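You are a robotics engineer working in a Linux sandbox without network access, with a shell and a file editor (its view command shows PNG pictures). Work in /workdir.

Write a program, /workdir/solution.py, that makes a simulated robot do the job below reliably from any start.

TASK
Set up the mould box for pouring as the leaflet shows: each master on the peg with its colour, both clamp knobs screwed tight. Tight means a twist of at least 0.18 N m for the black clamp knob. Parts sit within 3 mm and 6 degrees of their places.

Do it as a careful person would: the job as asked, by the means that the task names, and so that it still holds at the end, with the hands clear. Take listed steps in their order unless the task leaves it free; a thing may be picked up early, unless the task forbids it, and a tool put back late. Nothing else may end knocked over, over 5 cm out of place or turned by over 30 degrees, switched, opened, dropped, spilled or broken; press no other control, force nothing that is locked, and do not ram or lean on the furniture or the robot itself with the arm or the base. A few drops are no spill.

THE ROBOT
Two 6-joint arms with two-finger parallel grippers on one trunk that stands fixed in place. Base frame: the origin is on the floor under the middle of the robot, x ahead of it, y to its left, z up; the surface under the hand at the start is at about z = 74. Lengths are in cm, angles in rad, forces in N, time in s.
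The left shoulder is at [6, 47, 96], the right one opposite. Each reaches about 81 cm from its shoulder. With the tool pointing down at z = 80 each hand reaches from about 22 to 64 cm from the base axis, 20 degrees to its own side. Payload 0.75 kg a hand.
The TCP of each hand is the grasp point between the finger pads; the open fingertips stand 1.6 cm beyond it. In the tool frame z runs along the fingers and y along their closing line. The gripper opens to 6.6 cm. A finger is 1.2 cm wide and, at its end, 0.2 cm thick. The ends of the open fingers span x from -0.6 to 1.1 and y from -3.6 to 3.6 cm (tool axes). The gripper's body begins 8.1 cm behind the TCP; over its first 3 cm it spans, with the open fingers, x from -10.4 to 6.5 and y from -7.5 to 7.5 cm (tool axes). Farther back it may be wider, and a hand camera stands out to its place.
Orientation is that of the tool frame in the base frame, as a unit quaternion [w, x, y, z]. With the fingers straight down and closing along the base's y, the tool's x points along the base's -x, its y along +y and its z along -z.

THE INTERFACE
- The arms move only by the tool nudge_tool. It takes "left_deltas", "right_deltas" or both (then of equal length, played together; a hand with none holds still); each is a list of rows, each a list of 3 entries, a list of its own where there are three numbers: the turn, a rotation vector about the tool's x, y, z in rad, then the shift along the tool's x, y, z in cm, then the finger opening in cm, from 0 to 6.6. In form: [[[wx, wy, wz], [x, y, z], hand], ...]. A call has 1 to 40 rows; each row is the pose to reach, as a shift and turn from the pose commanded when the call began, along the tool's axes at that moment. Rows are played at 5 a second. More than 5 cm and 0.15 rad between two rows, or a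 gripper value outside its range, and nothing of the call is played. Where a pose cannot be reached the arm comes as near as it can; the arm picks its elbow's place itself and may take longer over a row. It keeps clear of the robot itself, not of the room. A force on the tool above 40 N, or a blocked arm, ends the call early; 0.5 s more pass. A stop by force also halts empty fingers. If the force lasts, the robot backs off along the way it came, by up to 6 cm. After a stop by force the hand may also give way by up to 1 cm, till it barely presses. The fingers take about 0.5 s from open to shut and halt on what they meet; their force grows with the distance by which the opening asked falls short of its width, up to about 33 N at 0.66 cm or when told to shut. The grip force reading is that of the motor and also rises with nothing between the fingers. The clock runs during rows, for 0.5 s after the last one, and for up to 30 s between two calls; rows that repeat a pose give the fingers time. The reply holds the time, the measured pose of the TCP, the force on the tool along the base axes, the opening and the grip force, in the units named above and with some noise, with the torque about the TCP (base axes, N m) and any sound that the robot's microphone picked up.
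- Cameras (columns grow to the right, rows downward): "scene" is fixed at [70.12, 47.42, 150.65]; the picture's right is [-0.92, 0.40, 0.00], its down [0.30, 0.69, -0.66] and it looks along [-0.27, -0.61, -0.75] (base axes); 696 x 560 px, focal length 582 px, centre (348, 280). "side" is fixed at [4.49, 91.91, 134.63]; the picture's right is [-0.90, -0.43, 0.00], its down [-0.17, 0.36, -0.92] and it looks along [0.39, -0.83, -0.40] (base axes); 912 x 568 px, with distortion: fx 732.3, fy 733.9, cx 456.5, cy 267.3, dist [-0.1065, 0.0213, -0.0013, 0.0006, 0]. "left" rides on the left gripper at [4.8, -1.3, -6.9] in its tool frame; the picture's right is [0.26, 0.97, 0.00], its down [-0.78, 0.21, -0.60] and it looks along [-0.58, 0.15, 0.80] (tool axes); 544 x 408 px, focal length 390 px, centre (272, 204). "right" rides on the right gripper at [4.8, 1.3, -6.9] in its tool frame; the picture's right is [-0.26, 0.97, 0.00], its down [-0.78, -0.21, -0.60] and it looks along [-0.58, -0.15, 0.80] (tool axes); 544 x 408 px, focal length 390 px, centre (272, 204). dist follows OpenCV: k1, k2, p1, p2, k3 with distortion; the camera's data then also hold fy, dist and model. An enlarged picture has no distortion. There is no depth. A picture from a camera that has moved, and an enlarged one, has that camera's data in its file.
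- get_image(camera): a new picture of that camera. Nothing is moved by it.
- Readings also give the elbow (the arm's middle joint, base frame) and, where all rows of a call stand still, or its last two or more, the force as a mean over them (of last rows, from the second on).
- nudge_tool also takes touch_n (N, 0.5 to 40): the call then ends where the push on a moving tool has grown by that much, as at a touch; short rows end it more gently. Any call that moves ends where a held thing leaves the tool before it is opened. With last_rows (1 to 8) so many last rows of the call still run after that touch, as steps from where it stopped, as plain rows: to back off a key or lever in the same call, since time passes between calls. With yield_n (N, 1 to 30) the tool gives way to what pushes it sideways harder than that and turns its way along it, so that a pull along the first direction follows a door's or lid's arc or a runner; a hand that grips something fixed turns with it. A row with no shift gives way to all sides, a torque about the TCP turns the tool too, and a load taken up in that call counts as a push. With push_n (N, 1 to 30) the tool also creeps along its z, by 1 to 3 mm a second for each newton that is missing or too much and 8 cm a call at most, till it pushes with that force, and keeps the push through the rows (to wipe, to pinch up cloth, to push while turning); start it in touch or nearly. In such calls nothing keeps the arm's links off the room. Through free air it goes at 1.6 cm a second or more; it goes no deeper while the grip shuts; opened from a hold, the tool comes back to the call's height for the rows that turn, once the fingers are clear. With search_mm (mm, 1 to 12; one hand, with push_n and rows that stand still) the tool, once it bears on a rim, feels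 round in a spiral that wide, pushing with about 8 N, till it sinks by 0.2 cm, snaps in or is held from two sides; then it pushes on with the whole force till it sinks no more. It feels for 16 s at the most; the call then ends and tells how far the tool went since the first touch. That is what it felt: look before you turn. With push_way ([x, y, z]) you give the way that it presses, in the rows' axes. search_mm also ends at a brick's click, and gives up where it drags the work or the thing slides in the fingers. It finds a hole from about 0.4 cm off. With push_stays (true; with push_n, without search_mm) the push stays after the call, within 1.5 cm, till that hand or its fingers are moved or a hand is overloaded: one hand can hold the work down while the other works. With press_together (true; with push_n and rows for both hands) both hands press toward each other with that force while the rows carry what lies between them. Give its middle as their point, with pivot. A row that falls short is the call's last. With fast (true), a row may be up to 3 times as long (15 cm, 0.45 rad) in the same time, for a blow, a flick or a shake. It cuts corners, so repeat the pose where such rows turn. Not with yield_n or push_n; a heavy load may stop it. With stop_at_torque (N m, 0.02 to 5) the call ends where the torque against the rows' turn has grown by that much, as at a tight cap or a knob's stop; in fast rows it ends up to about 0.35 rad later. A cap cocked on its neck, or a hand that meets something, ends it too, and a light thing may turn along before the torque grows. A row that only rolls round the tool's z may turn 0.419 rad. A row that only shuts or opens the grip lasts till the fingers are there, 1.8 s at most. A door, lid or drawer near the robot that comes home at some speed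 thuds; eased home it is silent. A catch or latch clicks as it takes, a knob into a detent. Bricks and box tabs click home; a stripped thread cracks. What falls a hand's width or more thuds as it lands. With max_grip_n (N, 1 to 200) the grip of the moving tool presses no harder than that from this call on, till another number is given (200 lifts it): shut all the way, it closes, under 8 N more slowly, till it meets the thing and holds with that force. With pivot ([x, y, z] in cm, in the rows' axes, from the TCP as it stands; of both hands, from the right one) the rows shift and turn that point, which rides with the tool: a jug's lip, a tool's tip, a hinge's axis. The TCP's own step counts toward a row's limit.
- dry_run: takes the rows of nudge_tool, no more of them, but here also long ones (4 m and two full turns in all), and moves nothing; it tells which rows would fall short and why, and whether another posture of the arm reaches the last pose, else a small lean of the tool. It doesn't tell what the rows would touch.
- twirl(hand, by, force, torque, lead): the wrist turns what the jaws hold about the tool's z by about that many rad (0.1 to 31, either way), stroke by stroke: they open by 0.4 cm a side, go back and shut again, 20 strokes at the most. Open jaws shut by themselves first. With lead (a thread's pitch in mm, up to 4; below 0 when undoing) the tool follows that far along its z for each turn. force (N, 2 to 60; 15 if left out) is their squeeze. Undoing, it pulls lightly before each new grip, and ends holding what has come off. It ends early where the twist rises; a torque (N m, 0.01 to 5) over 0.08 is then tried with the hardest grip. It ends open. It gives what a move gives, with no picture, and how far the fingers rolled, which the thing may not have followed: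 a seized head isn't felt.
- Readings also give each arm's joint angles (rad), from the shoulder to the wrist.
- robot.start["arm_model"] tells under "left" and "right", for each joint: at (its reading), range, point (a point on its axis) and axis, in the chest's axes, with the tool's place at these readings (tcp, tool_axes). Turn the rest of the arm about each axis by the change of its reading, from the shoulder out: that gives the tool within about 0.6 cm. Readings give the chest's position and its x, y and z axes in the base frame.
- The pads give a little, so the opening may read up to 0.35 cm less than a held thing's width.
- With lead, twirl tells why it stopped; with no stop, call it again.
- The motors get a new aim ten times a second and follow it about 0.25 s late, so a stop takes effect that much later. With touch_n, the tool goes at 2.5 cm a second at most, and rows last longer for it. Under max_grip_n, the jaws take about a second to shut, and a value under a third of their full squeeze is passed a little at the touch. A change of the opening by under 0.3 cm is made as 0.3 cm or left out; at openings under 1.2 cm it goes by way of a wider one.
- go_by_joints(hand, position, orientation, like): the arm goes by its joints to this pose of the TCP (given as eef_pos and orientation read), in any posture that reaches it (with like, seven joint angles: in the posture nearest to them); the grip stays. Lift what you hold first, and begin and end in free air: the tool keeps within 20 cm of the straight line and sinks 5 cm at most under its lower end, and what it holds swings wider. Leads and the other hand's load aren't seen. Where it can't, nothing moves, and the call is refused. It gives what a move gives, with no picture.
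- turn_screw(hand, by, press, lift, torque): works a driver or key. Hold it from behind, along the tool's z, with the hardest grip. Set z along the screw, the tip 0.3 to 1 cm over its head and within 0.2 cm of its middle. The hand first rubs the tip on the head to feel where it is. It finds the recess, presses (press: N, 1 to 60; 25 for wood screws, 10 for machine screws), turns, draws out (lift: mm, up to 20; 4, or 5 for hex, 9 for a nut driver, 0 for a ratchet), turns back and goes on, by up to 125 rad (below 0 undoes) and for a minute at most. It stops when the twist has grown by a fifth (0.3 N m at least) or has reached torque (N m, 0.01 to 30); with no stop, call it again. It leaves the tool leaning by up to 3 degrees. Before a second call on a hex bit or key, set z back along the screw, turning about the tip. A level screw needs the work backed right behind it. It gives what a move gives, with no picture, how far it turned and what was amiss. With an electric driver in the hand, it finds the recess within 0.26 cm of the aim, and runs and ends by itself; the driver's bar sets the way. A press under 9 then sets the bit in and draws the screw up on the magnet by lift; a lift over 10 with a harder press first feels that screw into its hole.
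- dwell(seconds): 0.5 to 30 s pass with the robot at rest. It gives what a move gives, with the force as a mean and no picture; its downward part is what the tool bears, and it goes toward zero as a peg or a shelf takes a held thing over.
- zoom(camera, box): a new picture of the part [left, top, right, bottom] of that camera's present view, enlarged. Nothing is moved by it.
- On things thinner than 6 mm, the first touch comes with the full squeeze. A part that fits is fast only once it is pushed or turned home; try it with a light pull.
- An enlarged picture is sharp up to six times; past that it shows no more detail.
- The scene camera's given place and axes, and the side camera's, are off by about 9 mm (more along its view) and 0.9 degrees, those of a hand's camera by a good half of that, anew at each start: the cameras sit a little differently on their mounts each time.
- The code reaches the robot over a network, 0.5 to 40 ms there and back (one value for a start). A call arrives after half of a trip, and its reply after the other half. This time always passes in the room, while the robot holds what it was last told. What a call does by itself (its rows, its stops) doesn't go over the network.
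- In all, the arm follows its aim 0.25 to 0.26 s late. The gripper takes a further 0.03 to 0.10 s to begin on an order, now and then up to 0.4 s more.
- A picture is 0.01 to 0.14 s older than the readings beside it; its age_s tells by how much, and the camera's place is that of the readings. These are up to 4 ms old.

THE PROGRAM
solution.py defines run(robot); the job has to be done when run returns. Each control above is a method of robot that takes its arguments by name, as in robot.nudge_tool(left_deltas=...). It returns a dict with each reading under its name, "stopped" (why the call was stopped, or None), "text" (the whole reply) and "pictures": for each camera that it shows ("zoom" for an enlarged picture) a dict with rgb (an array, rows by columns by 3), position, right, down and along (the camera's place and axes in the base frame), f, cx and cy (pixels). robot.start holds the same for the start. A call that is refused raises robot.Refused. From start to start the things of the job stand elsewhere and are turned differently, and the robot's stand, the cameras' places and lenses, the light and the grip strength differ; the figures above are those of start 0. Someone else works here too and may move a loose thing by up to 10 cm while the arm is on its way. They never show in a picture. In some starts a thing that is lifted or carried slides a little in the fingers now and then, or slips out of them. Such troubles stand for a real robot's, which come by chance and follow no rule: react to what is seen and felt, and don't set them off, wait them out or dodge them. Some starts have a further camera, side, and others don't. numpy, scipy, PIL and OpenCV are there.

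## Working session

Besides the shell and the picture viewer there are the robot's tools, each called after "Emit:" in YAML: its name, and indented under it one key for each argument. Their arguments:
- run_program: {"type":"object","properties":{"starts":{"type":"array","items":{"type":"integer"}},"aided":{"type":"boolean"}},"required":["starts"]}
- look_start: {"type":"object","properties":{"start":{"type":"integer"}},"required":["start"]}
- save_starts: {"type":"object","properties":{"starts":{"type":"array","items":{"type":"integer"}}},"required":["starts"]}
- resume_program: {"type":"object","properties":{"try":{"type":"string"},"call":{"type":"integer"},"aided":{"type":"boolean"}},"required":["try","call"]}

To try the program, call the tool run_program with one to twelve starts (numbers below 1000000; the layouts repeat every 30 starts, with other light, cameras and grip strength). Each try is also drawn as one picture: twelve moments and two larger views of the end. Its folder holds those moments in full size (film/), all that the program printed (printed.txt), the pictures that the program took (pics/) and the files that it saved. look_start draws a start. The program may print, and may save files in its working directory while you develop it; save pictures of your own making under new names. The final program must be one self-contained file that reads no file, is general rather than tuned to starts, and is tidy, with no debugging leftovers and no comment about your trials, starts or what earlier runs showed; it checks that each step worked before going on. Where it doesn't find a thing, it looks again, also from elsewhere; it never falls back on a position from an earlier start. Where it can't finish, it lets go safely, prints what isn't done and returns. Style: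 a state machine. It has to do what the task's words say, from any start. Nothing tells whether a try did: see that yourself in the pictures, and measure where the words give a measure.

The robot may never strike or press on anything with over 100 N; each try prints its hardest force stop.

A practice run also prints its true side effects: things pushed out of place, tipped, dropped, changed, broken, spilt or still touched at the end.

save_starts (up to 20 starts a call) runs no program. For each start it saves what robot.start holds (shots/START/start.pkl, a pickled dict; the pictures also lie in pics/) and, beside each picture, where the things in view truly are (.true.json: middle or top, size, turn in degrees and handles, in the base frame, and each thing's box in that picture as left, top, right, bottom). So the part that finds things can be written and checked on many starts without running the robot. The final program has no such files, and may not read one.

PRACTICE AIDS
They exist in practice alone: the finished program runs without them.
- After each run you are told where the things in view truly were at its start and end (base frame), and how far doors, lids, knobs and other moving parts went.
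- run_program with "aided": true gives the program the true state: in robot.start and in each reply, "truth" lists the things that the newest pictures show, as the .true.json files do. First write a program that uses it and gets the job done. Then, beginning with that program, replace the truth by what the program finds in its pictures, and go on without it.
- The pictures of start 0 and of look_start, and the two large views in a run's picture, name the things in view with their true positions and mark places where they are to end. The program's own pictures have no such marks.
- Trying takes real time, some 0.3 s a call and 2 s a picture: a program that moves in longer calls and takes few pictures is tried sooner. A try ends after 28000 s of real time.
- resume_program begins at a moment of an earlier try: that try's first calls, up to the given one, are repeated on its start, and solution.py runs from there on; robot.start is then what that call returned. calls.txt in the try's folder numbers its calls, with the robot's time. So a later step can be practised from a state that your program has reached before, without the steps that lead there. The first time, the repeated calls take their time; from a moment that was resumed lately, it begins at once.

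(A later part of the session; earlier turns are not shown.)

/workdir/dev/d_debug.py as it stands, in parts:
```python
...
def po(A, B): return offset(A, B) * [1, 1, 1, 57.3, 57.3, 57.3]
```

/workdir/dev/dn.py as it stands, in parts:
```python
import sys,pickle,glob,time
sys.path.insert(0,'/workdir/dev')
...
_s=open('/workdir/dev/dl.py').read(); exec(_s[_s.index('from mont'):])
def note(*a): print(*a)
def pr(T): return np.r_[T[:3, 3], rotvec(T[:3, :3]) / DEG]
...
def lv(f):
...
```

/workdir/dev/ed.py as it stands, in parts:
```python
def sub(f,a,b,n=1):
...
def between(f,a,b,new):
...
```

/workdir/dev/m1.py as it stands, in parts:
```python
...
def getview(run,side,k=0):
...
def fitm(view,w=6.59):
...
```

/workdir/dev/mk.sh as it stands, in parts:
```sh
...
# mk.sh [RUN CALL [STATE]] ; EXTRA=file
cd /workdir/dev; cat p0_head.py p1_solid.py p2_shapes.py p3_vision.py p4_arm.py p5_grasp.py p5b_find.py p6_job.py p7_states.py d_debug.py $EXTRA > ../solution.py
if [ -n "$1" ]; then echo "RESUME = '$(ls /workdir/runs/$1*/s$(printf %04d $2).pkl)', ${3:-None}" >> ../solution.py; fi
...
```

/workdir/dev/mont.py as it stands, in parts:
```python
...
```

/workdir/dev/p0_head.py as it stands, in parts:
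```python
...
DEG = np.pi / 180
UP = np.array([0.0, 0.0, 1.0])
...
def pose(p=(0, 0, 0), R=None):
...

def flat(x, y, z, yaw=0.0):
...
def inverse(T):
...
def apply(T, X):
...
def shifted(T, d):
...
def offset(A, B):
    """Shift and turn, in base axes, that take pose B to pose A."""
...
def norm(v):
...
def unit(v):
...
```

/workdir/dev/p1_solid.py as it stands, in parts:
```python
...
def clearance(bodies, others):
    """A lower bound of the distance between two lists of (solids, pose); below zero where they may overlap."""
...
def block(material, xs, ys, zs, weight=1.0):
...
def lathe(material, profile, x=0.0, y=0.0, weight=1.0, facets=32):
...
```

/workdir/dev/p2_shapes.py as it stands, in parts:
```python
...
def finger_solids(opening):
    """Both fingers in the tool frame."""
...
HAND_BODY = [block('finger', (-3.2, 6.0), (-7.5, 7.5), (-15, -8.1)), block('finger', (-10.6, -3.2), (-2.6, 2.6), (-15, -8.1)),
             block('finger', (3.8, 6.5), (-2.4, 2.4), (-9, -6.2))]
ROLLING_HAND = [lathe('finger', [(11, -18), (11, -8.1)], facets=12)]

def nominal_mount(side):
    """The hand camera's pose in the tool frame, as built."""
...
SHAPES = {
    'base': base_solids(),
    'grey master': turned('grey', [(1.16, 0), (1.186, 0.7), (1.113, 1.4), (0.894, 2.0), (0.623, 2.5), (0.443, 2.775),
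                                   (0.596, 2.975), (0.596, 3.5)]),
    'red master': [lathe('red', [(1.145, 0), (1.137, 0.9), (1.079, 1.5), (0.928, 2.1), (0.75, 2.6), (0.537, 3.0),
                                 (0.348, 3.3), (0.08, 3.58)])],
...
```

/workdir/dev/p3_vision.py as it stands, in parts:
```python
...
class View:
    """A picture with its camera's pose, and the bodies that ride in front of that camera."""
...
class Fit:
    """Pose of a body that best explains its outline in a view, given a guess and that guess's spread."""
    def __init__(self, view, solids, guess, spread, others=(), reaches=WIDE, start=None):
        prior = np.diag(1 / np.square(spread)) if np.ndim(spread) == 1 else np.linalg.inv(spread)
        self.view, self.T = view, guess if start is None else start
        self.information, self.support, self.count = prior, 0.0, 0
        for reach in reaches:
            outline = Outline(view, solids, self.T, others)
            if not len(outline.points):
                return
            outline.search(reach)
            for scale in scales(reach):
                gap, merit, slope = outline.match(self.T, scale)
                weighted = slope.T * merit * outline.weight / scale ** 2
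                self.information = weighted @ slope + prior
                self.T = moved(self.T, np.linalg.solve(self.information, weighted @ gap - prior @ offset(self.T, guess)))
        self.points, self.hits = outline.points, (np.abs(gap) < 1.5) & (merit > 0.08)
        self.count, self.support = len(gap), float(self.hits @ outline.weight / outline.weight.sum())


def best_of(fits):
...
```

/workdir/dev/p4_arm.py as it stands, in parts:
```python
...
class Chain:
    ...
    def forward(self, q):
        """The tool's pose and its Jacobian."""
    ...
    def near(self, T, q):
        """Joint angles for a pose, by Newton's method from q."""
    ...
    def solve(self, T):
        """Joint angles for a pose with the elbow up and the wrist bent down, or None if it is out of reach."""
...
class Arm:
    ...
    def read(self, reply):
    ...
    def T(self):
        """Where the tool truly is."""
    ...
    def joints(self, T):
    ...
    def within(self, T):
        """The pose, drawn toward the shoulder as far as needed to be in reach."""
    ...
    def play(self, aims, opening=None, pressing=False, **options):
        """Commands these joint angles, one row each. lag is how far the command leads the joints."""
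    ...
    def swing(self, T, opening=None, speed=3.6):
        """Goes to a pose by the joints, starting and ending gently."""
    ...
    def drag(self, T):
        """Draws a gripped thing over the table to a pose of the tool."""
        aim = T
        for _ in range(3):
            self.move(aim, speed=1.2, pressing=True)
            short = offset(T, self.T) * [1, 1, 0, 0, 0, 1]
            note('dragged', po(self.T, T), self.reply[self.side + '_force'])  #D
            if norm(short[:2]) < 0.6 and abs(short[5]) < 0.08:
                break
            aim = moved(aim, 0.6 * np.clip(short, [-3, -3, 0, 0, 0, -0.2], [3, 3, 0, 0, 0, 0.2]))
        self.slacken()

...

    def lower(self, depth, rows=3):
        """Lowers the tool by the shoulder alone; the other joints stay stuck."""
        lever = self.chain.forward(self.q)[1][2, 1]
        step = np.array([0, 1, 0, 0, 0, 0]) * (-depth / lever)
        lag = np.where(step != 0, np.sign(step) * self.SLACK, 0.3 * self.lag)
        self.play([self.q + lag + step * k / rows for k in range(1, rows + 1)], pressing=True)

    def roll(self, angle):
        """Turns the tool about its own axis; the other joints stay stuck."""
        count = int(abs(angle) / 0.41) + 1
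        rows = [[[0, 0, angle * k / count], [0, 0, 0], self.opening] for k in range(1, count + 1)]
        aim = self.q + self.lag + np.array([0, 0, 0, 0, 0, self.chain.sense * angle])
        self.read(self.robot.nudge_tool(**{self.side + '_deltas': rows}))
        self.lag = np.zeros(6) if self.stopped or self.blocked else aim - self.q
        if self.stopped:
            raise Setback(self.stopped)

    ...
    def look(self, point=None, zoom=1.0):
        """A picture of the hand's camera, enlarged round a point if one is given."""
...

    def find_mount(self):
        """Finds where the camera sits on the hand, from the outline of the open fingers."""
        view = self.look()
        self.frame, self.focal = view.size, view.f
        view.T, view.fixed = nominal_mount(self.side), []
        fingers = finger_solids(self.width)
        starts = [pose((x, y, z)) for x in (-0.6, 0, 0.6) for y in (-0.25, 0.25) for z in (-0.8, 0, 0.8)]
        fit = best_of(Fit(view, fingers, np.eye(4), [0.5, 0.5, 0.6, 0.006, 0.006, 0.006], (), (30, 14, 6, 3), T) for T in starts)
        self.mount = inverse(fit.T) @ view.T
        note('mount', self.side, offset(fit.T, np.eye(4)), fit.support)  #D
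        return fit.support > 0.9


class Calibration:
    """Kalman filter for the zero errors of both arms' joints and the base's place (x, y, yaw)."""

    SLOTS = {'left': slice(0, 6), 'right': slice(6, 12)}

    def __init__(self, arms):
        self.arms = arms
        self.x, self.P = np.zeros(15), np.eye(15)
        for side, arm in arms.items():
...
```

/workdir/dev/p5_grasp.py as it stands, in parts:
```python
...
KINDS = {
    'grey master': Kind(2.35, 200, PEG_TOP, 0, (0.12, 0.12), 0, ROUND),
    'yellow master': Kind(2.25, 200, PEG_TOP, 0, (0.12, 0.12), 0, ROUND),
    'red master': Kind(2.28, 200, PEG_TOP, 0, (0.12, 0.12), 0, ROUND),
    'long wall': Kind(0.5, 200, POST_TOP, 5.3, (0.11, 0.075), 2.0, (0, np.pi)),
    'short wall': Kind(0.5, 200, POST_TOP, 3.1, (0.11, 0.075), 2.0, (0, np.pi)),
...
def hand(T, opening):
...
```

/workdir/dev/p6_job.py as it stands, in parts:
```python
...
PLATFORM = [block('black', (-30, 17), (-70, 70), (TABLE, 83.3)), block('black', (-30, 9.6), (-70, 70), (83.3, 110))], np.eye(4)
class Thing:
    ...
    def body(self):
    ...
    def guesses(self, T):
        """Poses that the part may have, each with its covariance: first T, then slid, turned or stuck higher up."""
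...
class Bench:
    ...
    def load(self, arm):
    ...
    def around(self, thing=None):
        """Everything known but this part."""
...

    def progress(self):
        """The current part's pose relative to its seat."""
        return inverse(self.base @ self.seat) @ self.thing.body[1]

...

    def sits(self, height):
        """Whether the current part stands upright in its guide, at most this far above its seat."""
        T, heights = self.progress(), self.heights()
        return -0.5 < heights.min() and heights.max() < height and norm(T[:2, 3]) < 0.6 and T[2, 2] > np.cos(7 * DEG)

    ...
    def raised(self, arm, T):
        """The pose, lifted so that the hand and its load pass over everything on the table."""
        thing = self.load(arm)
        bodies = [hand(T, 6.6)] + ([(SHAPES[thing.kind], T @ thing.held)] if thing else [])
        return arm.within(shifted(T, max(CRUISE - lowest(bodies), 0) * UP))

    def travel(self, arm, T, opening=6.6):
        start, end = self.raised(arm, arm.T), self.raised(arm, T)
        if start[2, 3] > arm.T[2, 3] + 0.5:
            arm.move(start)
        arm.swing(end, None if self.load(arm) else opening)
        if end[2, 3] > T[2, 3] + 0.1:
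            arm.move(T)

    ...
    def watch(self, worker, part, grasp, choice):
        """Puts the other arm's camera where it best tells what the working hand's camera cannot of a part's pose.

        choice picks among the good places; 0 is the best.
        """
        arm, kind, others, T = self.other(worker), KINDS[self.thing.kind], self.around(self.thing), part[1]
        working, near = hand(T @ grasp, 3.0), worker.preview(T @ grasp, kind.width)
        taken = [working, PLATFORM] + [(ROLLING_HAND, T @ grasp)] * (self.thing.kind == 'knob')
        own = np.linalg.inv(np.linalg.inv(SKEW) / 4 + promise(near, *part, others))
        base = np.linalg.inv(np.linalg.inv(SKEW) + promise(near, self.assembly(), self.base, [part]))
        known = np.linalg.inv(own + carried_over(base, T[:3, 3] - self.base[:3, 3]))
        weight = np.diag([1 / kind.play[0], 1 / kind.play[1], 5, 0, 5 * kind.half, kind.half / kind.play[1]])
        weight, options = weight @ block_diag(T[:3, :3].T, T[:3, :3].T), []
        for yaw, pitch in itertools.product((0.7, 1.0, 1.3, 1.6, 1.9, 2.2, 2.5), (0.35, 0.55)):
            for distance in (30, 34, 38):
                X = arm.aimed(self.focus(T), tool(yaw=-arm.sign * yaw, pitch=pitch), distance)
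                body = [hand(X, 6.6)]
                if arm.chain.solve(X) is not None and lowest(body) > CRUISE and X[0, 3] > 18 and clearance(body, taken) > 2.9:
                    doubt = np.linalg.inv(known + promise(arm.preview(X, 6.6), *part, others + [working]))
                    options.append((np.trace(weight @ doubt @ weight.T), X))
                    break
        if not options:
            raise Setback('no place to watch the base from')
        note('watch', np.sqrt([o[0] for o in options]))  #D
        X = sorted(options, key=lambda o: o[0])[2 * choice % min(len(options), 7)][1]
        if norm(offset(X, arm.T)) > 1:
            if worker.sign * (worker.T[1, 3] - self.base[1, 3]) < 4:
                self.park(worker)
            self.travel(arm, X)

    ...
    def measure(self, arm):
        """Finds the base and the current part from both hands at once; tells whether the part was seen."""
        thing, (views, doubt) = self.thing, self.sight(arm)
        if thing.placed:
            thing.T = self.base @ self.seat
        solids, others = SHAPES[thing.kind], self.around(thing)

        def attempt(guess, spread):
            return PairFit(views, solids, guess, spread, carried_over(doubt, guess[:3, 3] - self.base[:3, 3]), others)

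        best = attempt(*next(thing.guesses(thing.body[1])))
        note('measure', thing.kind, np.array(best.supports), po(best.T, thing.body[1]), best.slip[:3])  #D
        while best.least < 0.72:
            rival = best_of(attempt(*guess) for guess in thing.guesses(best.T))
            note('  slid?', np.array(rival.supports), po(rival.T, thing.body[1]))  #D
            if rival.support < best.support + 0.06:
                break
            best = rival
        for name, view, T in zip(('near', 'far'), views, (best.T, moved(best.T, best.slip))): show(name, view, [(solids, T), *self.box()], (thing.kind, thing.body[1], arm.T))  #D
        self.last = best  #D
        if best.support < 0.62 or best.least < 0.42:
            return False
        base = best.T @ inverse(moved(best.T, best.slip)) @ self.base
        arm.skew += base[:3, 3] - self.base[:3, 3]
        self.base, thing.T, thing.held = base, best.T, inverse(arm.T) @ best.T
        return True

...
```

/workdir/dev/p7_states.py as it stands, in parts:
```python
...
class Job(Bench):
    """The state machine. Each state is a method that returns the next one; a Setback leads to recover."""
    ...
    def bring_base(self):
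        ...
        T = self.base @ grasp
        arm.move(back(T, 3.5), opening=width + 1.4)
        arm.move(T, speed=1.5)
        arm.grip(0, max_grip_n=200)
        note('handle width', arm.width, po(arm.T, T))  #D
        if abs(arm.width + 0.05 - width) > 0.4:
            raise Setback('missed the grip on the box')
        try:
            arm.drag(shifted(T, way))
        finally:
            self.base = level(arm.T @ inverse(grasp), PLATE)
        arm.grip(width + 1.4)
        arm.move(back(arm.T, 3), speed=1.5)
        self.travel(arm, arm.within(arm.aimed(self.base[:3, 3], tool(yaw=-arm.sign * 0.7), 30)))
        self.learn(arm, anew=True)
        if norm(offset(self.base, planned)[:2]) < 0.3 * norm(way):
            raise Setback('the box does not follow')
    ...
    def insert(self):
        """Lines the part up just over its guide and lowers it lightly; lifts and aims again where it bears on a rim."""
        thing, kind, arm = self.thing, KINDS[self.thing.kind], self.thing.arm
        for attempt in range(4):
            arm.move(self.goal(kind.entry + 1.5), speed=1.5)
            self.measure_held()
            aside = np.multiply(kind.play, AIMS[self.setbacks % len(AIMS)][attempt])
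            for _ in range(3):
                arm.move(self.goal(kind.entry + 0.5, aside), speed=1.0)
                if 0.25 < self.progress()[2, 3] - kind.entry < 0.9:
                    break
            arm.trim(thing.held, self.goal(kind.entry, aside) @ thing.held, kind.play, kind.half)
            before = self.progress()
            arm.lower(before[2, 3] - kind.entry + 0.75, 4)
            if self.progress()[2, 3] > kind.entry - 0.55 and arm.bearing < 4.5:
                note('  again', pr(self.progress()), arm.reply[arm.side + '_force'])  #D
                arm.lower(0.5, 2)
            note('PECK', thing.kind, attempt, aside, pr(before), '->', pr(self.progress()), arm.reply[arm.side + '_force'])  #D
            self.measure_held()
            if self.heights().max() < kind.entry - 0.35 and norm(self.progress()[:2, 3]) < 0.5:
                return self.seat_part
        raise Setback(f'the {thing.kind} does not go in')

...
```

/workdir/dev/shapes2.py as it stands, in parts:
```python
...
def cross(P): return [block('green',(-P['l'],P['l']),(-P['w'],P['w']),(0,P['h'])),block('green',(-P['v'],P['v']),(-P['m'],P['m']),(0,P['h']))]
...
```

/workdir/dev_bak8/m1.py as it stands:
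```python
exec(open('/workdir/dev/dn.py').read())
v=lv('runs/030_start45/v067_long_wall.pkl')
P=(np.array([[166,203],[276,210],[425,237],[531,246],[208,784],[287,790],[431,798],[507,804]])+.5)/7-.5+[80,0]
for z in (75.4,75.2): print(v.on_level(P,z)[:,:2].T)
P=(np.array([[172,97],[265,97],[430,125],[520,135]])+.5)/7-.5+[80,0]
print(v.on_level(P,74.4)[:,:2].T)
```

View /workdir/pics/a.png

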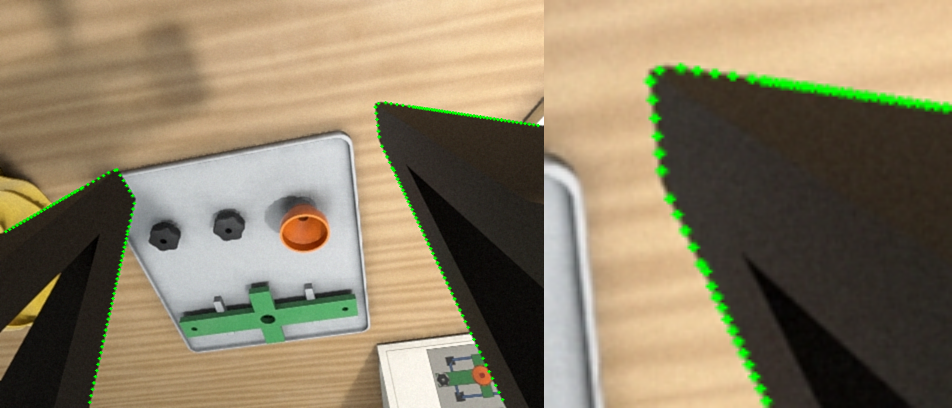

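```bash
cd /workdir; cat > dev/m3.py <<'E'
__name__='x'
exec(open('/workdir/dev/m1.py').read())
import sys
fingers=finger_solids(6.59); SP=[0.5,0.5,0.6,.006,.006,.006]
def new(view):
    best=None
    grid=[pose(p) for p in itertools.product((-0.6,0,0.6),(-0.7,0,0.7),(-0.8,0,0.8))]
    best=best_of(Fit(view,fingers,np.eye(4),SP,(),(30,14,6,3),T) for T in grid); s0=best.support
    best=best_of([best]+[Fit(view,fingers,np.eye(4),SP,(),(14,6,3),best.T@pose(T[:3,3]/2)) for T in grid])
    return best,s0
views=[]
for d in sorted(glob.glob('/workdir/shots/*/start.pkl'))[int(sys.argv[1])::2]:
    s=pickle.load(open(d,'rb'))
    for side in ('left','right'): views.append((d.split('/')[-2],side,View(s['pictures'][side],nominal_mount(side),[])))
for r in ('034_start62','034_start63','034_start64','034_start65','034_start66','034_start67','034_start68','034_start69')[int(sys.argv[1])::2]:
    for side in ('left','right'): views.append((r,side,getview(r,side)))
for n,side,v in views:
    t=time.process_time(); old=best_of(fitm(v)); t1=time.process_time(); b,s0=new(v); t2=time.process_time()
    tip=b.hits[b.points[:,2]>1.3]; tip0=old.hits[old.points[:,2]>1.3]
    d=norm(old.T[:3,3]-b.T[:3,3])
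    if d>0.05 or b.support<0.97 or tip.mean()<0.9: print(n,side,'old',round(old.support,2),round(tip0.mean(),2),'new',round(s0,2),round(b.support,2),len(tip),round(tip.mean(),2),'d',round(d,2),offset(b.T,np.eye(4))*[1,1,1,57,57,57],round(t1-t,1),round(t2-t1,1))
print(len(views))
E
export OMP_NUM_THREADS=1; python3 dev/m3.py 0 & python3 dev/m3.py 1; wait
```

```text
11 left old 0.92 0.88 new 0.92 0.92 34 0.88 d 0.0 [-0.16 -0.08 -0.29 -0.3  -0.65  0.1 ] 0.7 1.9
13 left old 0.9 0.47 new 0.97 0.97 32 1.0 d 0.71 [-0.98  0.45  0.51 -0.12 -0.54  0.35] 0.7 1.6
13 right old 0.83 0.32 new 0.94 0.94 37 1.0 d 1.3 [ 0.29  0.79 -0.4  -0.05 -0.53 -0.49] 0.7 1.6
15 left old 0.94 1.0 new 0.93 0.94 30 1.0 d 0.0 [-0.66  0.33  0.36  0.29 -0.47 -0.28] 0.6 1.6
19 left old 0.92 0.97 new 0.92 0.92 36 0.97 d 0.0 [ 0.33  0.22 -0.49  0.09  0.54  0.22] 0.9 1.9
19 right old 0.9 0.28 new 0.95 0.95 30 0.97 d 1.97 [-0.93  0.07  0.43 -0.14 -0.24 -0.07] 0.8 2.2
20 left old 0.94 0.97 new 0.94 0.94 36 0.97 d 0.0 [ 0.07 -0.06 -0.04 -0.25 -0.06  0.5 ] 0.9 2.3
20 right old 0.97 0.89 new 0.97 0.97 36 0.89 d 0.0 [ 0.23  0.57 -0.46 -0.14 -0.08 -0.27] 0.9 2.0
22 left old 0.9 0.41 new 0.9 0.99 29 1.0 d 0.84 [-1.15  0.01  0.45  0.21 -0.58  0.08] 0.7 1.4
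24 left old 0.97 1.0 new 0.97 0.97 36 1.0 d 0.0 [ 0.24  0.17 -0.6   0.13  0.33  0.28] 0.7 1.8
26 left old 0.88 0.47 new 0.96 0.97 30 1.0 d 0.71 [-0.67  0.46  0.31  0.15 -0.22  0.38] 0.6 1.5
3 left old 0.95 1.0 new 0.95 0.96 32 1.0 d 0.0 [-0.41 -0.38  0.23  0.13 -0.29  0.5 ] 0.8 1.6
034_start63 left old 0.9 0.97 new 0.9 0.91 33 0.97 d 0.0 [ 0.06  0.16  0.3   0.22 -0.33 -0.26] 0.8 1.9
034_start65 left old 0.95 1.0 new 0.95 0.96 29 1.0 d 0.0 [-0.61  0.04  1.04  0.21  0.03  0.18] 0.7 1.8
034_start67 left old 0.92 0.97 new 0.92 0.92 36 0.97 d 0.0 [ 0.45 -0.29 -0.47 -0.43 -0.29  0.11] 0.8 1.7
38
12 left old 0.92 1.0 new 0.92 0.93 32 1.0 d 0.0 [-0.65 -0.09  0.3   0.    0.34  0.14] 0.6 1.5
12 right old 0.96 0.74 new 0.96 0.96 34 0.74 d 0.0 [-0.77 -0.07 -0.66 -0.25 -0.45 -0.08] 0.6 1.5
18 left old 0.94 1.0 new 0.94 0.94 35 1.0 d 0.0 [-0.15  0.31 -0.15 -0.05 -0.25  0.14] 0.8 1.8
18 right old 0.9 1.0 new 0.9 0.91 32 1.0 d 0.01 [-0.09 -0.3   1.05 -0.42  0.61  0.09] 0.7 1.5
21 left old 0.93 1.0 new 0.93 0.93 38 1.0 d 0.0 [ 0.85 -0.7  -0.5   0.11  0.28  0.23] 0.6 1.7
21 right old 0.91 0.53 new 0.95 0.95 26 1.0 d 0.75 [-0.76 -0.39  0.89 -0.19 -0.29 -0.21] 0.6 1.5
23 left old 0.93 1.0 new 0.93 0.93 32 1.0 d 0.0 [-0.61  0.21  0.19 -0.   -0.    0.03] 0.6 1.6
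29 left old 0.94 1.0 new 0.94 0.94 31 1.0 d 0.0 [-0.16  0.08  0.3   0.09 -0.38  0.56] 0.6 1.7
4 right old 0.96 1.0 new 0.96 0.96 31 1.0 d 0.0 [-0.35  0.05  0.74 -0.1  -0.28 -0.02] 0.7 1.8
6 left old 0.95 1.0 new 0.95 0.95 30 1.0 d 0.0 [-0.55  0.22  0.83 -0.13 -0.19  0.05] 0.7 1.7
6 right old 0.98 0.81 new 0.98 0.98 31 0.81 d 0.0 [-0.7   0.23  0.29  0.11 -0.17 -0.2 ] 0.6 1.5
8 left old 0.92 1.0 new 0.92 0.92 35 1.0 d 0.0 [ 0.2   0.28 -0.55  0.06 -0.04  0.59] 0.7 1.7
034_start64 left old 0.89 0.89 new 0.89 0.89 38 0.89 d 0.0 [ 0.37 -0.6  -0.81  0.19 -0.11 -0.07] 0.6 1.6
034_start66 right old 0.91 0.36 new 1.0 1.0 31 1.0 d 0.68 [-0.17 -0.61  0.02 -0.02  0.1  -0.63] 0.7 2.0
034_start68 left old 0.86 0.92 new 0.85 0.86 37 0.92 d 0.0 [ 0.19 -0.58 -0.31  0.27 -0.53 -0.13] 0.8 2.1
38
```

```bash
cd /workdir; for r in 035_start63 035_start69 035_start64; do echo $r; t=$(grep "plan cup" runs/$r/log.txt | head -1 | awk '{print int($1)}'); W=150 ./l $r $t $((t+75)) "trim\|convincing\|[0-9] base \|near base\|watch\|==\|slid\|measure\|see " | head -16; done; for r in 033_start45 033_start46 033_start60 033_start61 034_start62 034_start64 034_start67; do grep -h "PECK cup\|CHECK cup\|plan cup" runs/$r/log.txt | sed 's/  */ /g;s/\[ /[/g' | cut -c1-150; done
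```

```text
035_start63
 986.5 CHECK knob [0.02 0.02 -0.09 -0.05 -0.04 -7.8] [-0.09 -0.09] true [0.08 0.11 0. 0. 0. 165.]
 986.5 plan cup right tip [0. 0. 2.3] way [0. 0. -1.] lean 0.0 50.401
1002.0 at grasp [-0.01 -0.2 -0.24 -0.22 0.04 0.06] width 3.94
1004.4 in hand 3.92 0.575 106 [0.15 0.02 0.27 -0.14 0.08 0.]
1004.4 seat [0. 0. 4.83 0. 0. -15.] 0.0
1012.2 SEEN [-0.24 -0.09 3.35 0.44 -0.7 -0.02] depth [-2.18 -2.18] true [-0.04 -0.09 3.07 -0. -0. -96.]
1019.0 PECK cup 0 [0. 0.] [0.15 0.07 1.58 0.63 -0.62 -0.12] -> [-0.25 0.15 0.66 0.01 0.17 -0.01] [-1.4, -2.2, 7.7]
1019.0 SEEN [-0.19 0.1 0.94 0.15 0.5 0.03] depth [0.23 0.23] true [0.04 0.09 0.67 -0. -0. -97.]
1021.0 SEEN [0.2 -0.14 2.48 1.76 -4.05 -0.23] depth [-1.31 -1.31] true [0.27 -0.12 2.17 -0. -0. -97.]
1029.0 PECK cup 1 [0. 0.] [0.16 0.1 1.7 0.23 -0.41 -0.15] -> [-0.2 0.05 0.88 -0.5 0.72 -0.16] [-1.5, -2.3, 8.0]
1029.0 SEEN [-0.19 0. 0.98 -0.68 0.67 -0.17] depth [0.19 0.19] true [-0.09 0.04 0.67 -0. -0. -99.]
1033.9 SEEN [0.02 -0.02 3.08 -0.14 0.25 -0.37] depth [-1.91 -1.91] true [0.31 -0.03 2.87 -0. -0. -100.]
1041.3 PECK cup 2 [0. 0.16] [0.17 0.3 1.84 0.43 -0.44 -0.03] -> [-0.03 0.15 0.99 -0.18 0.34 -0.1] [-2.7, -5.5, 9.8]
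1041.3 SEEN [0.12 0.12 1.12 -0.2 0.32 -0.1] depth [0.05 0.05] true [0.26 0.1 0.77 -0. -0. -100.]
1045.3 SETBACK the cup is not to be seen in the hand
035_start69
1070.8 CHECK knob [0.04 -0. -0.12 0.01 0.04 4.71] [-0.12 -0.12] true [0.09 -0.06 0. 0. 0. 131.]
1070.8 plan cup right tip [0. 0. 2.3] way [0. 0. -1.] lean 0.0 45.646
1087.3 at grasp [-0.04 -0.05 -0.05 -0.02 0.03 0.] width 4.1
1089.8 in hand 4.1 0.652 115 [0.14 -0.15 0.05 0.16 0.19 -0.]
1089.8 seat [0. 0. 4.83 0. 0. 60.] 0.0
1098.0 SEEN [-0.28 0.07 2.57 0. -0.23 -0.37] depth [-1.4 -1.4] true [-0.21 0.08 2.47 0. 0. -83.]
1103.9 PECK cup 0 [0. 0.] [0.01 -0. 1.44 -0.14 0.19 0.09] -> [-0.15 -0.07 1.02 -0.32 0.83 -0.] [-0.9, -2.8, 5.2]
1103.9 SEEN [-0.12 -0.04 0.99 -0.53 0.64 -0.14] depth [0.18 0.18] true [-0.07 -0.07 0.57 0. 0. -83.]
1105.9 SEEN [-0.06 -0.27 2.47 0.02 0.36 -0.21] depth [-1.3 -1.3] true [0.13 -0.29 2.47 0. 0. -83.]
1109.9 again [-0.11 -0.06 0.89 -0.33 0.59 0.03] [0.9, 0.8, 1.3]
1110.8 PECK cup 1 [0. 0.] [0.11 0.02 1.84 -0.22 -0.29 -0.02] -> [-0.18 -0.2 0.56 -0.49 0.87 -0.04] [-1.1, -4.6, 5.4]
1110.8 SETBACK the cup is not to be seen in the hand
1125.5 seat [0. 0. 4.83 0. 0. 60.] 0.0
1135.2 SETBACK the cup is not to be seen in the hand
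035_start64
1001.0 CHECK knob [0.04 -0.08 -0.16 -1.15 -0.15 19.99] [-0.16 -0.16] true [0.11 -0.03 0. 0. 0. 83.]
1001.0 plan cup right tip [0. 0. 2.3] way [0. 0. -1.] lean 0.0 47.664
1016.4 at grasp [0.05 0.06 -0.26 0.14 -0.11 0.21] width 3.94
1018.9 in hand 3.94 0.459 98 [0.12 -0.12 0.2 0.07 -0.09 -0.]
1018.9 seat [0. 0. 4.83 0. 0. 135.] 0.0
1027.0 SEEN [-0. -0.1 3.61 0.01 -0.53 -0.29] depth [-2.44 -2.44] true [-0.02 -0.22 3.47 -0. -0. -92.]
1031.2 PECK cup 0 [0. 0.] [0.1 0.08 1.69 0.26 -0.52 -0.35] -> [-0.04 -0.07 0.55 -0.2 0.4 -0.33] [-0.3, -0.3, 0.7]
1031.2 SEEN [0.04 -0.02 0.59 1.05 -1.54 -0.31] depth [0.58 0.58] true [-0.05 -0.09 0.47 -0. -0. -92.]
1035.3 home [0.03 0.02 0.16 -0.21 -0.16 0.5] [-2.2, -3.1, 1.7]
1038.5 released 6.34
1039.8 CHECK cup [-0. 0.04 -0. 0.12 -0.02 0.05] [-0. -0.] true [0. 0. 0.07 -0. -0. -91.]
1035.9 plan cup right tip [0. 0. 2.3] way [0. 0. -1.] lean 0.0 47.441
1061.8 PECK cup 0 [0. 0.] [0.08 0.01 1.29 -0.07 -0.54 0.18] -> [-0.28 -0.01 0.16 -0.26 0.75 0.32] [-1.8, -3.4, 0.7]
1067.2 CHECK cup [-0.08 -0.04 0.02 -0.05 -0. 0. ] [0.02 0.02] true [-0.14 0.03 0.07 0. 0. -85. ]
1090.8 plan cup right tip [0. 0. 2.3] way [0. 0. -1.] lean 0.0 44.999
1118.4 PECK cup 0 [0. 0.] [0.11 0.03 1.66 0.08 -0.32 -0.19] -> [-0.3 -0.03 0.29 0.09 1.43 -0.2 ] [-3.7, -4.7, 0.4]
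1127.5 CHECK cup [-0.01 -0.09 0.01 -0.16 0.05 0. ] [0.01 0.01] true [-0.04 -0.14 0.07 0. 0. -90. ]
1084.2 plan cup right tip [0. 0. 2.3] way [0. 0. -1.] lean 0.0 44.462
1117.5 PECK cup 0 [0. 0.] [-0.02 0.04 1.2 -0.07 0.24 0.02] -> [-0.16 -0.09 0.5 -0.27 0.86 0.01] [-0.4, -0.9, 1.5]
1125.0 CHECK cup [0.02 -0.03 -0.02 -0.17 0.1 0. ] [-0.02 -0.02] true [0. 0. 0.07 0. 0. -85. ]
 926.0 plan cup right tip [0. 0. 2.3] way [0. 0. -1.] lean 0.0 45.463
 960.3 PECK cup 0 [0. 0.] [0.12 -0.02 1.63 0.48 -0.19 0.21] -> [-0.26 -0. 0.43 0.42 1.3 0.27] [-1.0, -1.5, 0.7]
 966.1 CHECK cup [0.08 -0. 0.01 -0.16 0.02 -0. ] [0.01 0.01] true [0. 0. 0.07 0. 0. -82. ]
 991.9 plan cup right tip [0. 0. 2.3] way [0. 0. -1.] lean 0.0 43.734
1017.9 PECK cup 0 [0. 0.] [0.07 0.08 1.43 0.07 -0.24 -0.02] -> [-0.1 -0.05 0.36 -0.21 0.69 -0.1 ] [0.5, 0.8, 2.2]
1024.6 CHECK cup [-0.01 0.03 0.05 -0.01 0. -0. ] [0.05 0.05] true [0. 0. 0.07 0. 0. -89. ]
1006.5 plan cup right tip [0. 0. 2.3] way [0. 0. -1.] lean 0.0 48.957
1038.3 PECK cup 0 [0. 0.] [0.16 0.04 1.58 0.29 -0.85 -0.87] -> [0.11 0.01 1.02 0.26 -0.44 -0.89] [-1.5, -2.9, 8.6]
1046.7 PECK cup 1 [-0. 0.] [0.23 -0.05 1.85 -0.12 -0.48 0.16] -> [-0.12 -0.05 0.51 -0.1 0.96 0.21] [-1.2, -2.4, 0.3]
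1053.7 CHECK cup [0.06 0.02 0.03 0.11 0.11 0. ] [0.03 0.03] true [0. 0. 0.07 0. 0. -85. ]
```

```bash
cd /workdir; grep -n "== insert" runs/035_start69/log.txt | awk '$2>1090' | head -1;  grep "== insert" runs/035_start63/log.txt | awk '$1>1000' | head -1; cat v
```

```text
629:1096.9 == insert call 849 cpu 183 v228
1010.9 == insert call 817 cpu 116 v223
#!/bin/bash
# v RUN cols width numbers...
cd /workdir; rm -f pics/a.png; r=$1; c=$2; w=$3; shift 3; f=""
for n in "$@"; do f="$f $(ls runs/$r*/v$(printf %03d $((10#$n)))*.jpg)"; done
python3 dev/mont.py $c $w $f
```

```bash
cd /workdir; python3 dev/mont.py 4 480 runs/035_start69/v229*jpg runs/035_start69/v230*jpg runs/035_start69/v232*jpg runs/035_start69/v233*jpg runs/035_start63/v224*jpg runs/035_start63/v225*jpg runs/035_start63/v227*jpg runs/035_start63/v228*jpg
```

```text
(no output)
```

View /workdir/pics/a.png

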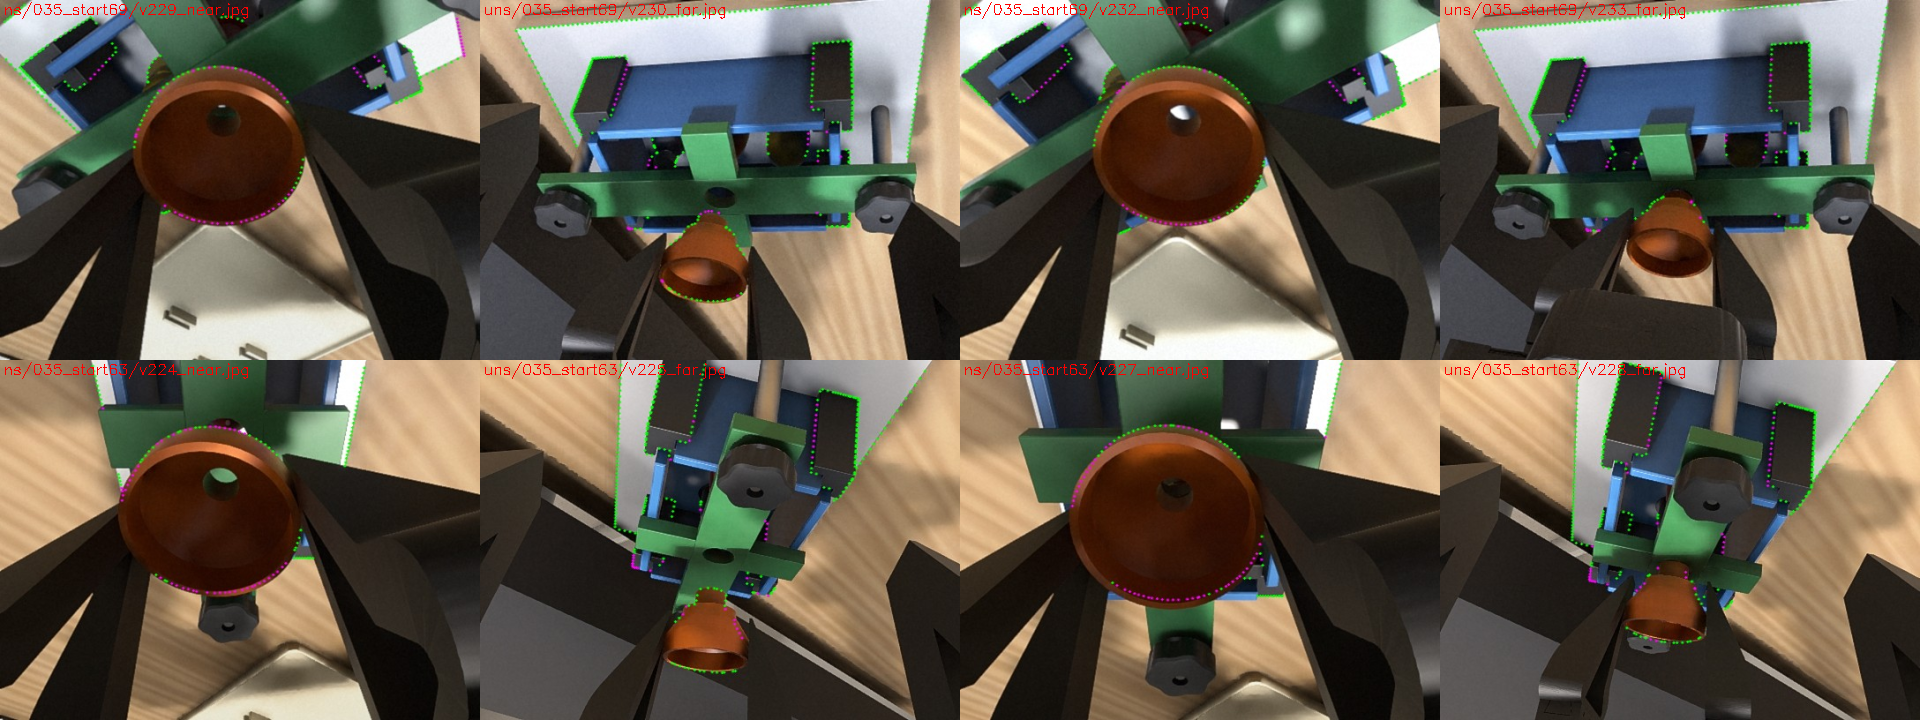

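```bash
cd /workdir; rm -rf dev_bak9; cp -r dev dev_bak9; cat > /tmp/e1.py <<'E'
import sys; sys.path.insert(0,'/workdir/dev')
from ed import *
# --- mount search
between('p4_arm.py','    def find_mount(self):','class Calibration:','''    def find_mount(self):
        """Finds where the camera sits on the hand, from the outline of the open fingers; tells whether that fits well."""
        view = self.look()
        self.frame, self.focal = view.size, view.f
        view.T, view.fixed = nominal_mount(self.side), []
        task, T = (view, finger_solids(self.width), np.eye(4), [0.5, 0.5, 0.6, 0.006, 0.006, 0.006]), np.eye(4)

        def tips(fit):
            hits = fit.hits[fit.points[:, 2] > 1.3]
            return hits.sum() / max(len(hits), 20)

        for step, reaches in ((0.7, (30, 14, 6, 3)), (0.35, (14, 6, 3))):
            starts = [shifted(T, d) for d in itertools.product((-step, 0, step), repeat=3)]
            best = max((Fit(*task, (), reaches, start) for start in starts), key=lambda fit: fit.support + 0.3 * tips(fit))
            T = best.T
        self.mount = inverse(T) @ view.T
        note('mount', self.side, offset(T, np.eye(4)), best.support, tips(best))  #D
        return best.support > 0.88 and tips(best) > 0.8


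''')
sub('p3_vision.py','''        self.information, self.support, self.count = prior, 0.0, 0
''','''        self.information, self.support, self.count = prior, 0.0, 0
        self.points, self.hits = np.zeros((0, 3)), np.zeros(0, bool)
''')
# --- lowering accumulates
between('p4_arm.py','    def lower(self','    def roll(self','''    def lower(self, depth, rows=3):
        """Lowers the tool by the shoulder alone; the other joints stay stuck."""
        lever = self.chain.forward(self.q)[1][2, 1]
        way = np.array([0, -np.sign(lever), 0, 0, 0, 0])
        lag = np.where(way != 0, way * np.maximum(way * self.lag, self.SLACK), 0.3 * self.lag)
        self.play([self.q + lag + way * depth / abs(lever) * k / rows for k in range(1, rows + 1)], pressing=True)

''')
# --- drag
sub('p4_arm.py','''        aim = T
        for _ in range(3):''','''        aim, tolerance = T, np.clip(0.3 * norm(offset(T, self.T)[:2]), 0.5, 1.2)
        for _ in range(3):''')
sub('p4_arm.py','if norm(short[:2]) < 0.6 and','if norm(short[:2]) < tolerance and')
sub('p7_states.py','arm.drag(shifted(T, way))','arm.drag(shifted(T, way + (max(arm.T[2, 3] - T[2, 3], 0) + 0.1) * UP))')
# --- swings keep clear of the other hand
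sub('p6_job.py','''        arm.swing(end, None if self.load(arm) else opening)
''','''        for aside in (10, 16, 22) if self.brushes(arm, arm.T, end) else ():
            via = arm.within(shifted(end, [0, aside * arm.sign, 0]))
            if arm.chain.solve(via) is not None and not self.brushes(arm, arm.T, via):
                note('by way of', aside)  #D
                arm.swing(via)
                break
        arm.swing(end, None if self.load(arm) else opening)
''')
sub('p6_job.py','''    def travel(self, arm''','''    def brushes(self, arm, start, end):
        """Whether a swing between these poses comes near the other hand."""
        other, thing = self.other(arm), self.load(arm)
        for q in np.linspace(arm.chain.near(start, arm.q), arm.joints(end) + arm.zero, 20)[1:-1]:
            T = arm.chain.forward(q)[0]
            bodies = [hand(T, 6.6), (WRIST, T)] + ([(SHAPES[thing.kind], T @ thing.held)] if thing else [])
            if norm(T[:3, 3] - other.T[:3, 3]) < 40 and clearance(bodies, [hand(other.T, 6.6), (WRIST, other.T)]) < 2:
                return True
        return False

    def travel(self, arm''')
sub('p2_shapes.py','''ROLLING_HAND =''','''WRIST = [lathe('finger', [(4.5, -24), (4.5, -15)], facets=8)]
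ROLLING_HAND =''') if 'ROLLING_HAND =' in open('/workdir/dev/p2_shapes.py').read() else sub('p1_solid.py','''ROLLING_HAND =''','''WRIST = [lathe('finger', [(4.5, -24), (4.5, -15)], facets=8)]
ROLLING_HAND =''')
E
python3 /tmp/e1.py; python3 - <<'E'
exec(open('/workdir/dev/dn.py').read())
np.set_printoptions(precision=2,suppress=True)
s=pickle.load(open('/workdir/shots/0/start.pkl','rb'))
class R: start=s; Refused=KeyError
b=Job(R)
def P(p,z,x):
    z=unit(z); x=unit(np.array(x)-np.dot(x,z)*z); return pose(p,np.c_[x,np.cross(z,x),z])
for st,en,w in ((P((65.4,27.1,88),(0.1,-0.4,-0.9),(-0.1,-0.9,0.4)),P((25.2,0.9,88.8),(0.1,0.4,-0.9),(0.2,0.9,0.4)),P((42.7,-11.2,91.2),(-0.4,0.3,-0.8),(0.7,-0.5,-0.5))),
   (P((55.7,17.6,89),(0,0,-1),(0,1,0)),P((25.3,-2.4,88.9),(0,0,-1),(-0.6,0.8,0)),P((31.2,-17.5,91.8),(-0.2,0.5,-0.9),(0.3,-0.8,-0.5)))):
    L,Rr=b.arms['left'],b.arms['right']; st=L.within(st); L.q=L.chain.solve(st); Rr.q=Rr.chain.solve(w)
    t=time.time(); print(b.brushes(L,L.T,en),[b.brushes(L,L.T,L.within(shifted(en,[0,a,0]))) for a in (10,16,22)],time.time()-t)
    print([round(clearance([hand(T,3),(WRIST,T)],[hand(Rr.T,6.6),(WRIST,Rr.T)]),1) for T in (L.chain.forward(q)[0] for q in np.linspace(L.q,L.joints(en),20))])
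E
```

```text
True [False, False, False] 0.14188694953918457
[3.0, 3.0, 3.0, 3.0, 3.0, 3.0, 3.0, 3.0, 3.0, 3.0, 3.0, np.float64(2.4), np.float64(1.9), np.float64(1.0), np.float64(1.1), np.float64(2.2), np.float64(2.8), 3.0, 3.0, 3.0]
True [False, False, False] 0.1474618911743164
[3.0, 3.0, 3.0, 3.0, 3.0, 3.0, 3.0, 3.0, 3.0, 3.0, 3.0, 3.0, 3.0, 3.0, 3.0, 3.0, np.float64(2.0), np.float64(0.5), np.float64(0.3), np.float64(0.4)]
```

```bash
cd /workdir; cat > /tmp/e2.py <<'E'
import sys; sys.path.insert(0,'/workdir/dev')
from ed import *
import re
for f in ('p1_solid.py','p2_shapes.py'):
    s=open('/workdir/dev/'+f).read()
    if 'WRIST =' in s:
        sub(f,"""WRIST = [lathe('finger', [(4.5, -24), (4.5, -15)], facets=8)]
""","")
        sub(f,"""block('finger', (3.8, 6.5), (-2.4, 2.4), (-9, -6.2))]""","""block('finger', (3.8, 6.5), (-2.4, 2.4), (-9, -6.2)), lathe('finger', [(4.5, -24), (4.5, -15)], facets=8)]""")
sub('p6_job.py',"[hand(T, 6.6), (WRIST, T)] +","[hand(T, 6.6)] +")
sub('p6_job.py',"[hand(other.T, 6.6), (WRIST, other.T)]) < 2:","[hand(other.T, 6.6)]) < 2.5:")
sub('p6_job.py',"""        taken = [working, PLATFORM] + [(ROLLING_HAND, T @ grasp)] * (self.thing.kind == 'knob')
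""","""        lift = self.raised(worker, T @ grasp)[2, 3] - working[1][2, 3]
        taken = [hand(shifted(T @ grasp, z * UP), 3.0) for z in (-kind.entry, lift / 2, lift)] + [PLATFORM]
        taken += [(ROLLING_HAND, T @ grasp)] * (self.thing.kind == 'knob')
""")
sub('p6_job.py',"for distance in (30, 34, 38):","for distance in (30, 33, 36, 40):")
# --- measuring
between('p6_job.py','''        best = attempt(*next(thing.guesses(thing.body[1])))''','''        for name, view, T in zip(''','''        def merit(fit):
            sunk = max(-self.heights(fit.T).min() - 0.2, 0)
            odd = norm(fit.T[:3, 3] - expected[:3, 3]) > 0.6 or fit.T[:3, 2] @ expected[:3, 2] < np.cos(4 * DEG)
            return fit.support - sunk - 0.06 * odd

        spins = (0, 0.35, -0.35) if thing.kind == 'knob' else (0,)
        best = max((attempt(*next(thing.guesses(expected @ flat(0, 0, 0, spin)))) for spin in spins), key=merit)
        note('measure', thing.kind, np.array(best.supports), po(best.T, thing.body[1]), best.slip[:3])  #D
        while best.least < 0.72:
            rival = max((attempt(*guess) for guess in thing.guesses(best.T)), key=merit)
            note('  slid?', np.array(rival.supports), po(rival.T, thing.body[1]))  #D
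            if merit(rival) < merit(best) + 0.06:
                break
            best = rival
''')
sub('p6_job.py',"""        solids, others = SHAPES[thing.kind], self.around(thing)

        def attempt""","""        (solids, expected), others = thing.body, self.around(thing)

        def attempt""")
sub('p6_job.py',"""        if best.support < 0.62 or best.least < 0.42:
""","""        if merit(best) < 0.56 or best.least < 0.36:
""")
between('p6_job.py','''    def progress(self):''','''    def sits(''','''    def progress(self, T=None):
        """The current part's pose, or the pose T, relative to the seat."""
        return inverse(self.base @ self.seat) @ (self.thing.body[1] if T is None else T)

    def heights(self, T=None):
        """How far each end of the current part is above its seat."""
        half = KINDS[self.thing.kind].half
        return apply(self.progress(T), [(-half, 0, 0), (half, 0, 0)])[:, 2]

''')
E
python3 /tmp/e2.py; sed -n 30,80p dev/rp.py; cat dev/r2.py dev/r3.py dev/r5.py dev/r4.py
```

```text
    f=lambda n,name: f"{c['dir']}/v{n:03d}_{name}.pkl"
    far,near=lv(f(c['vb'],'base')),lv(f(c['v'],'near'))
    arm=b.arms[c['side']]; w=b.other(arm); kind,guess,arm.T=near.extra
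    arm.view,w.view=near,far; w.T=far.fixed[0][1]
    arm.width=2*np.abs(near.fixed[0][0][0].points[:,1]).min(); far.fixed=far.fixed[:1]
    B=near.poses[1]; b.done=set(range(len(near.poses)-2)); b.step=len(b.done); b.seat=c['seat']; b.worker=arm
    if c['fresh'] or b.thing is None or b.thing.kind!=kind:
        b.thing=Thing(kind,guess); b.thing.held=inverse(arm.T)@guess; b.loose=[b.thing]
    b.thing.arm=None if c['placed'] else arm; b.thing.placed=c['placed']
    b.base=B; b.see_base=lambda view,others: collections.namedtuple('F','T')(view.poses[0])
    return arm
def err(c,P):
    k=c['kind']; e=apply(P,middle(k))[:2]-c['truth'][:2]
    foot=min(apply(P,s.points)[:,2].min() for s in SHAPES[k])
    return np.r_[e,foot-c['truth'][2],wrap(yaw_of(P)-c['truth'][5]*DEG,np.pi)/DEG if KINDS[k].half else 0]
def oldP(c): return pose(c['old'][:3],turn(c['old'][3:]*DEG))
RUNS=['033_start45','033_start46','033_start60','033_start61']+[f'034_start{k}' for k in range(62,70)]
if __name__=='__main__':
    E=collections.defaultdict(list)
    for r in RUNS:
        for c in cases(r):
            if c['truth'] is not None: E[c['kind'].replace('grey ','').replace('red ','').replace('yellow ',''),c['placed']].append(err(c,oldP(c)))
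    for k,e in E.items():
        e=np.abs(e); print(k,len(e),'med',np.median(e,0),'p90',np.percentile(e,90,axis=0),'max',e.max(0))
exec(open('/workdir/dev/rp.py').read().split("if __name__")[0])
import json
tag=sys.argv[1]; kinds=sys.argv[2].split(','); exec(os.environ.get('X',''))
out=[]
for r in (sys.argv[3:] or RUNS):
    b=bench(); n=0
    for c in cases(r):
        if c['truth'] is None or not any(k in c['kind'] for k in kinds): continue
        n=0 if c['fresh'] else n+1
        if n>7 and not c['placed'] or r[-2:]=='63' and c['t']>400: continue
        arm=setup(b,c); t=time.process_time()
        try: ok=b.measure(arm)
        except Setback as e: ok=None
        P=b.progress()
        out.append(dict(run=r,t=c['t'],v=c['v'],kind=c['kind'],placed=c['placed'],ok=ok,e=err(c,P),old=err(c,oldP(c)),sup=b.last.supports,cpu=time.process_time()-t,P=pr(P),ray=apply(inverse(b.thing.T),b.other(arm).view.T[:3,3]),truth=c['truth']))
pickle.dump(out,open(f'/tmp/{tag}.pkl','wb'))
import pickle,sys,collections,numpy as np,glob
np.set_printoptions(precision=2,suppress=True,linewidth=220)
R=[c for f in sorted(glob.glob(f'/tmp/{sys.argv[1]}*.pkl')) for c in pickle.load(open(f,'rb'))]
E=collections.defaultdict(list)
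for c in R: E[c['kind'].replace('grey ','').replace('red ','').replace('yellow ',''),c['placed']].append(c)
for k,C in E.items():
    C=[c for c in C if np.abs(c['old'][:2]).max()<3]
    for key in ('old','e')[len(sys.argv)<3:]:
        e=np.abs([c[key] for c in C if c['ok']]); print(k,key,len(e),'/',len(C),'med',np.median(e,0),'p90',np.percentile(e,90,axis=0),'max',e.max(0), 'cpu %.1f'%np.mean([c['cpu'] for c in C]))
if len(sys.argv)>3:
  for c in R:
    if not c['ok'] or np.abs(c['e'][:2]).max()>float(sys.argv[3]): print(c['run'][-2:],c['t'],c['v'],c['kind'],c['placed'],c['ok'],np.array(c['sup']),c['e'])
import pickle,sys,collections,numpy as np,glob
np.set_printoptions(precision=3,suppress=True,linewidth=220)
for tag in sys.argv[1:]:
    R=[c for f in sorted(glob.glob(f'/tmp/{tag}_*.pkl')) for c in pickle.load(open(f,'rb'))]
    for k in sorted({c['kind'].split()[-1] if 'master' in c['kind'] else c['kind'] for c in R}):
        C=[c for c in R if k in c['kind'] and not c['placed']]; e=np.array([c['e'] for c in C if c['ok']])
        print(tag,k,len(e),'/',len(C),'rms',np.sqrt((e**2).mean(0)),'max',np.abs(e).max(0),'z %.2f'%e[:,2].mean(),'sup',np.mean([c['sup'] for c in C if len(c['sup'])==2],0),'cpu %.1f'%np.mean([c['cpu'] for c in C]))
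exec(open('/workdir/dev/rp.py').read().split("if __name__")[0])
exec(os.environ.get('X',''))
ims=[]
def draw(view,bodies):
    im=np.clip(view.rgb,0,255).astype(np.uint8)[:,:,::-1].copy(); bodies=list(bodies)
    for k,(S,T) in enumerate(bodies):
        o=Outline(view,S,T,bodies[:k]+bodies[k+1:],spacing=6)
        if not len(o.points) or k>1: continue
        o.search(3); g,m,_=o.match(T,1.2)
        for u,gg,mm in zip(o.pixel,g,m): cv2.circle(im,tuple(np.round(u*8).astype(int)),7,(0,255,0) if abs(gg)<1.5 and mm>.08 else (255,0,255),-1,cv2.LINE_AA,3)
    return cv2.resize(im,(680,510))
def show(name,view,bodies=(),extra=None):
    if name!='base' and VERB[0]: ims.append(draw(view,bodies))
for a in sys.argv[1:]:
    r,v=a.split(':'); r=[x for x in RUNS if x.endswith(r)][0]; C=cases(r); i=[c['v'] for c in C].index(int(v)); j=i
    while not C[j]['fresh']: j-=1
    b=bench()
    for k in range(j,i+1):
        VERB[0]=k==i; c=C[k]; arm=setup(b,c); ok=b.measure(arm)
    print(a,ok,err(c,b.progress()),'P',pr(b.progress()),'truth',c['truth'])
cv2.imwrite('/workdir/pics/a.png',np.vstack([np.hstack(ims[i:i+2]) for i in range(0,len(ims),2)]))
```

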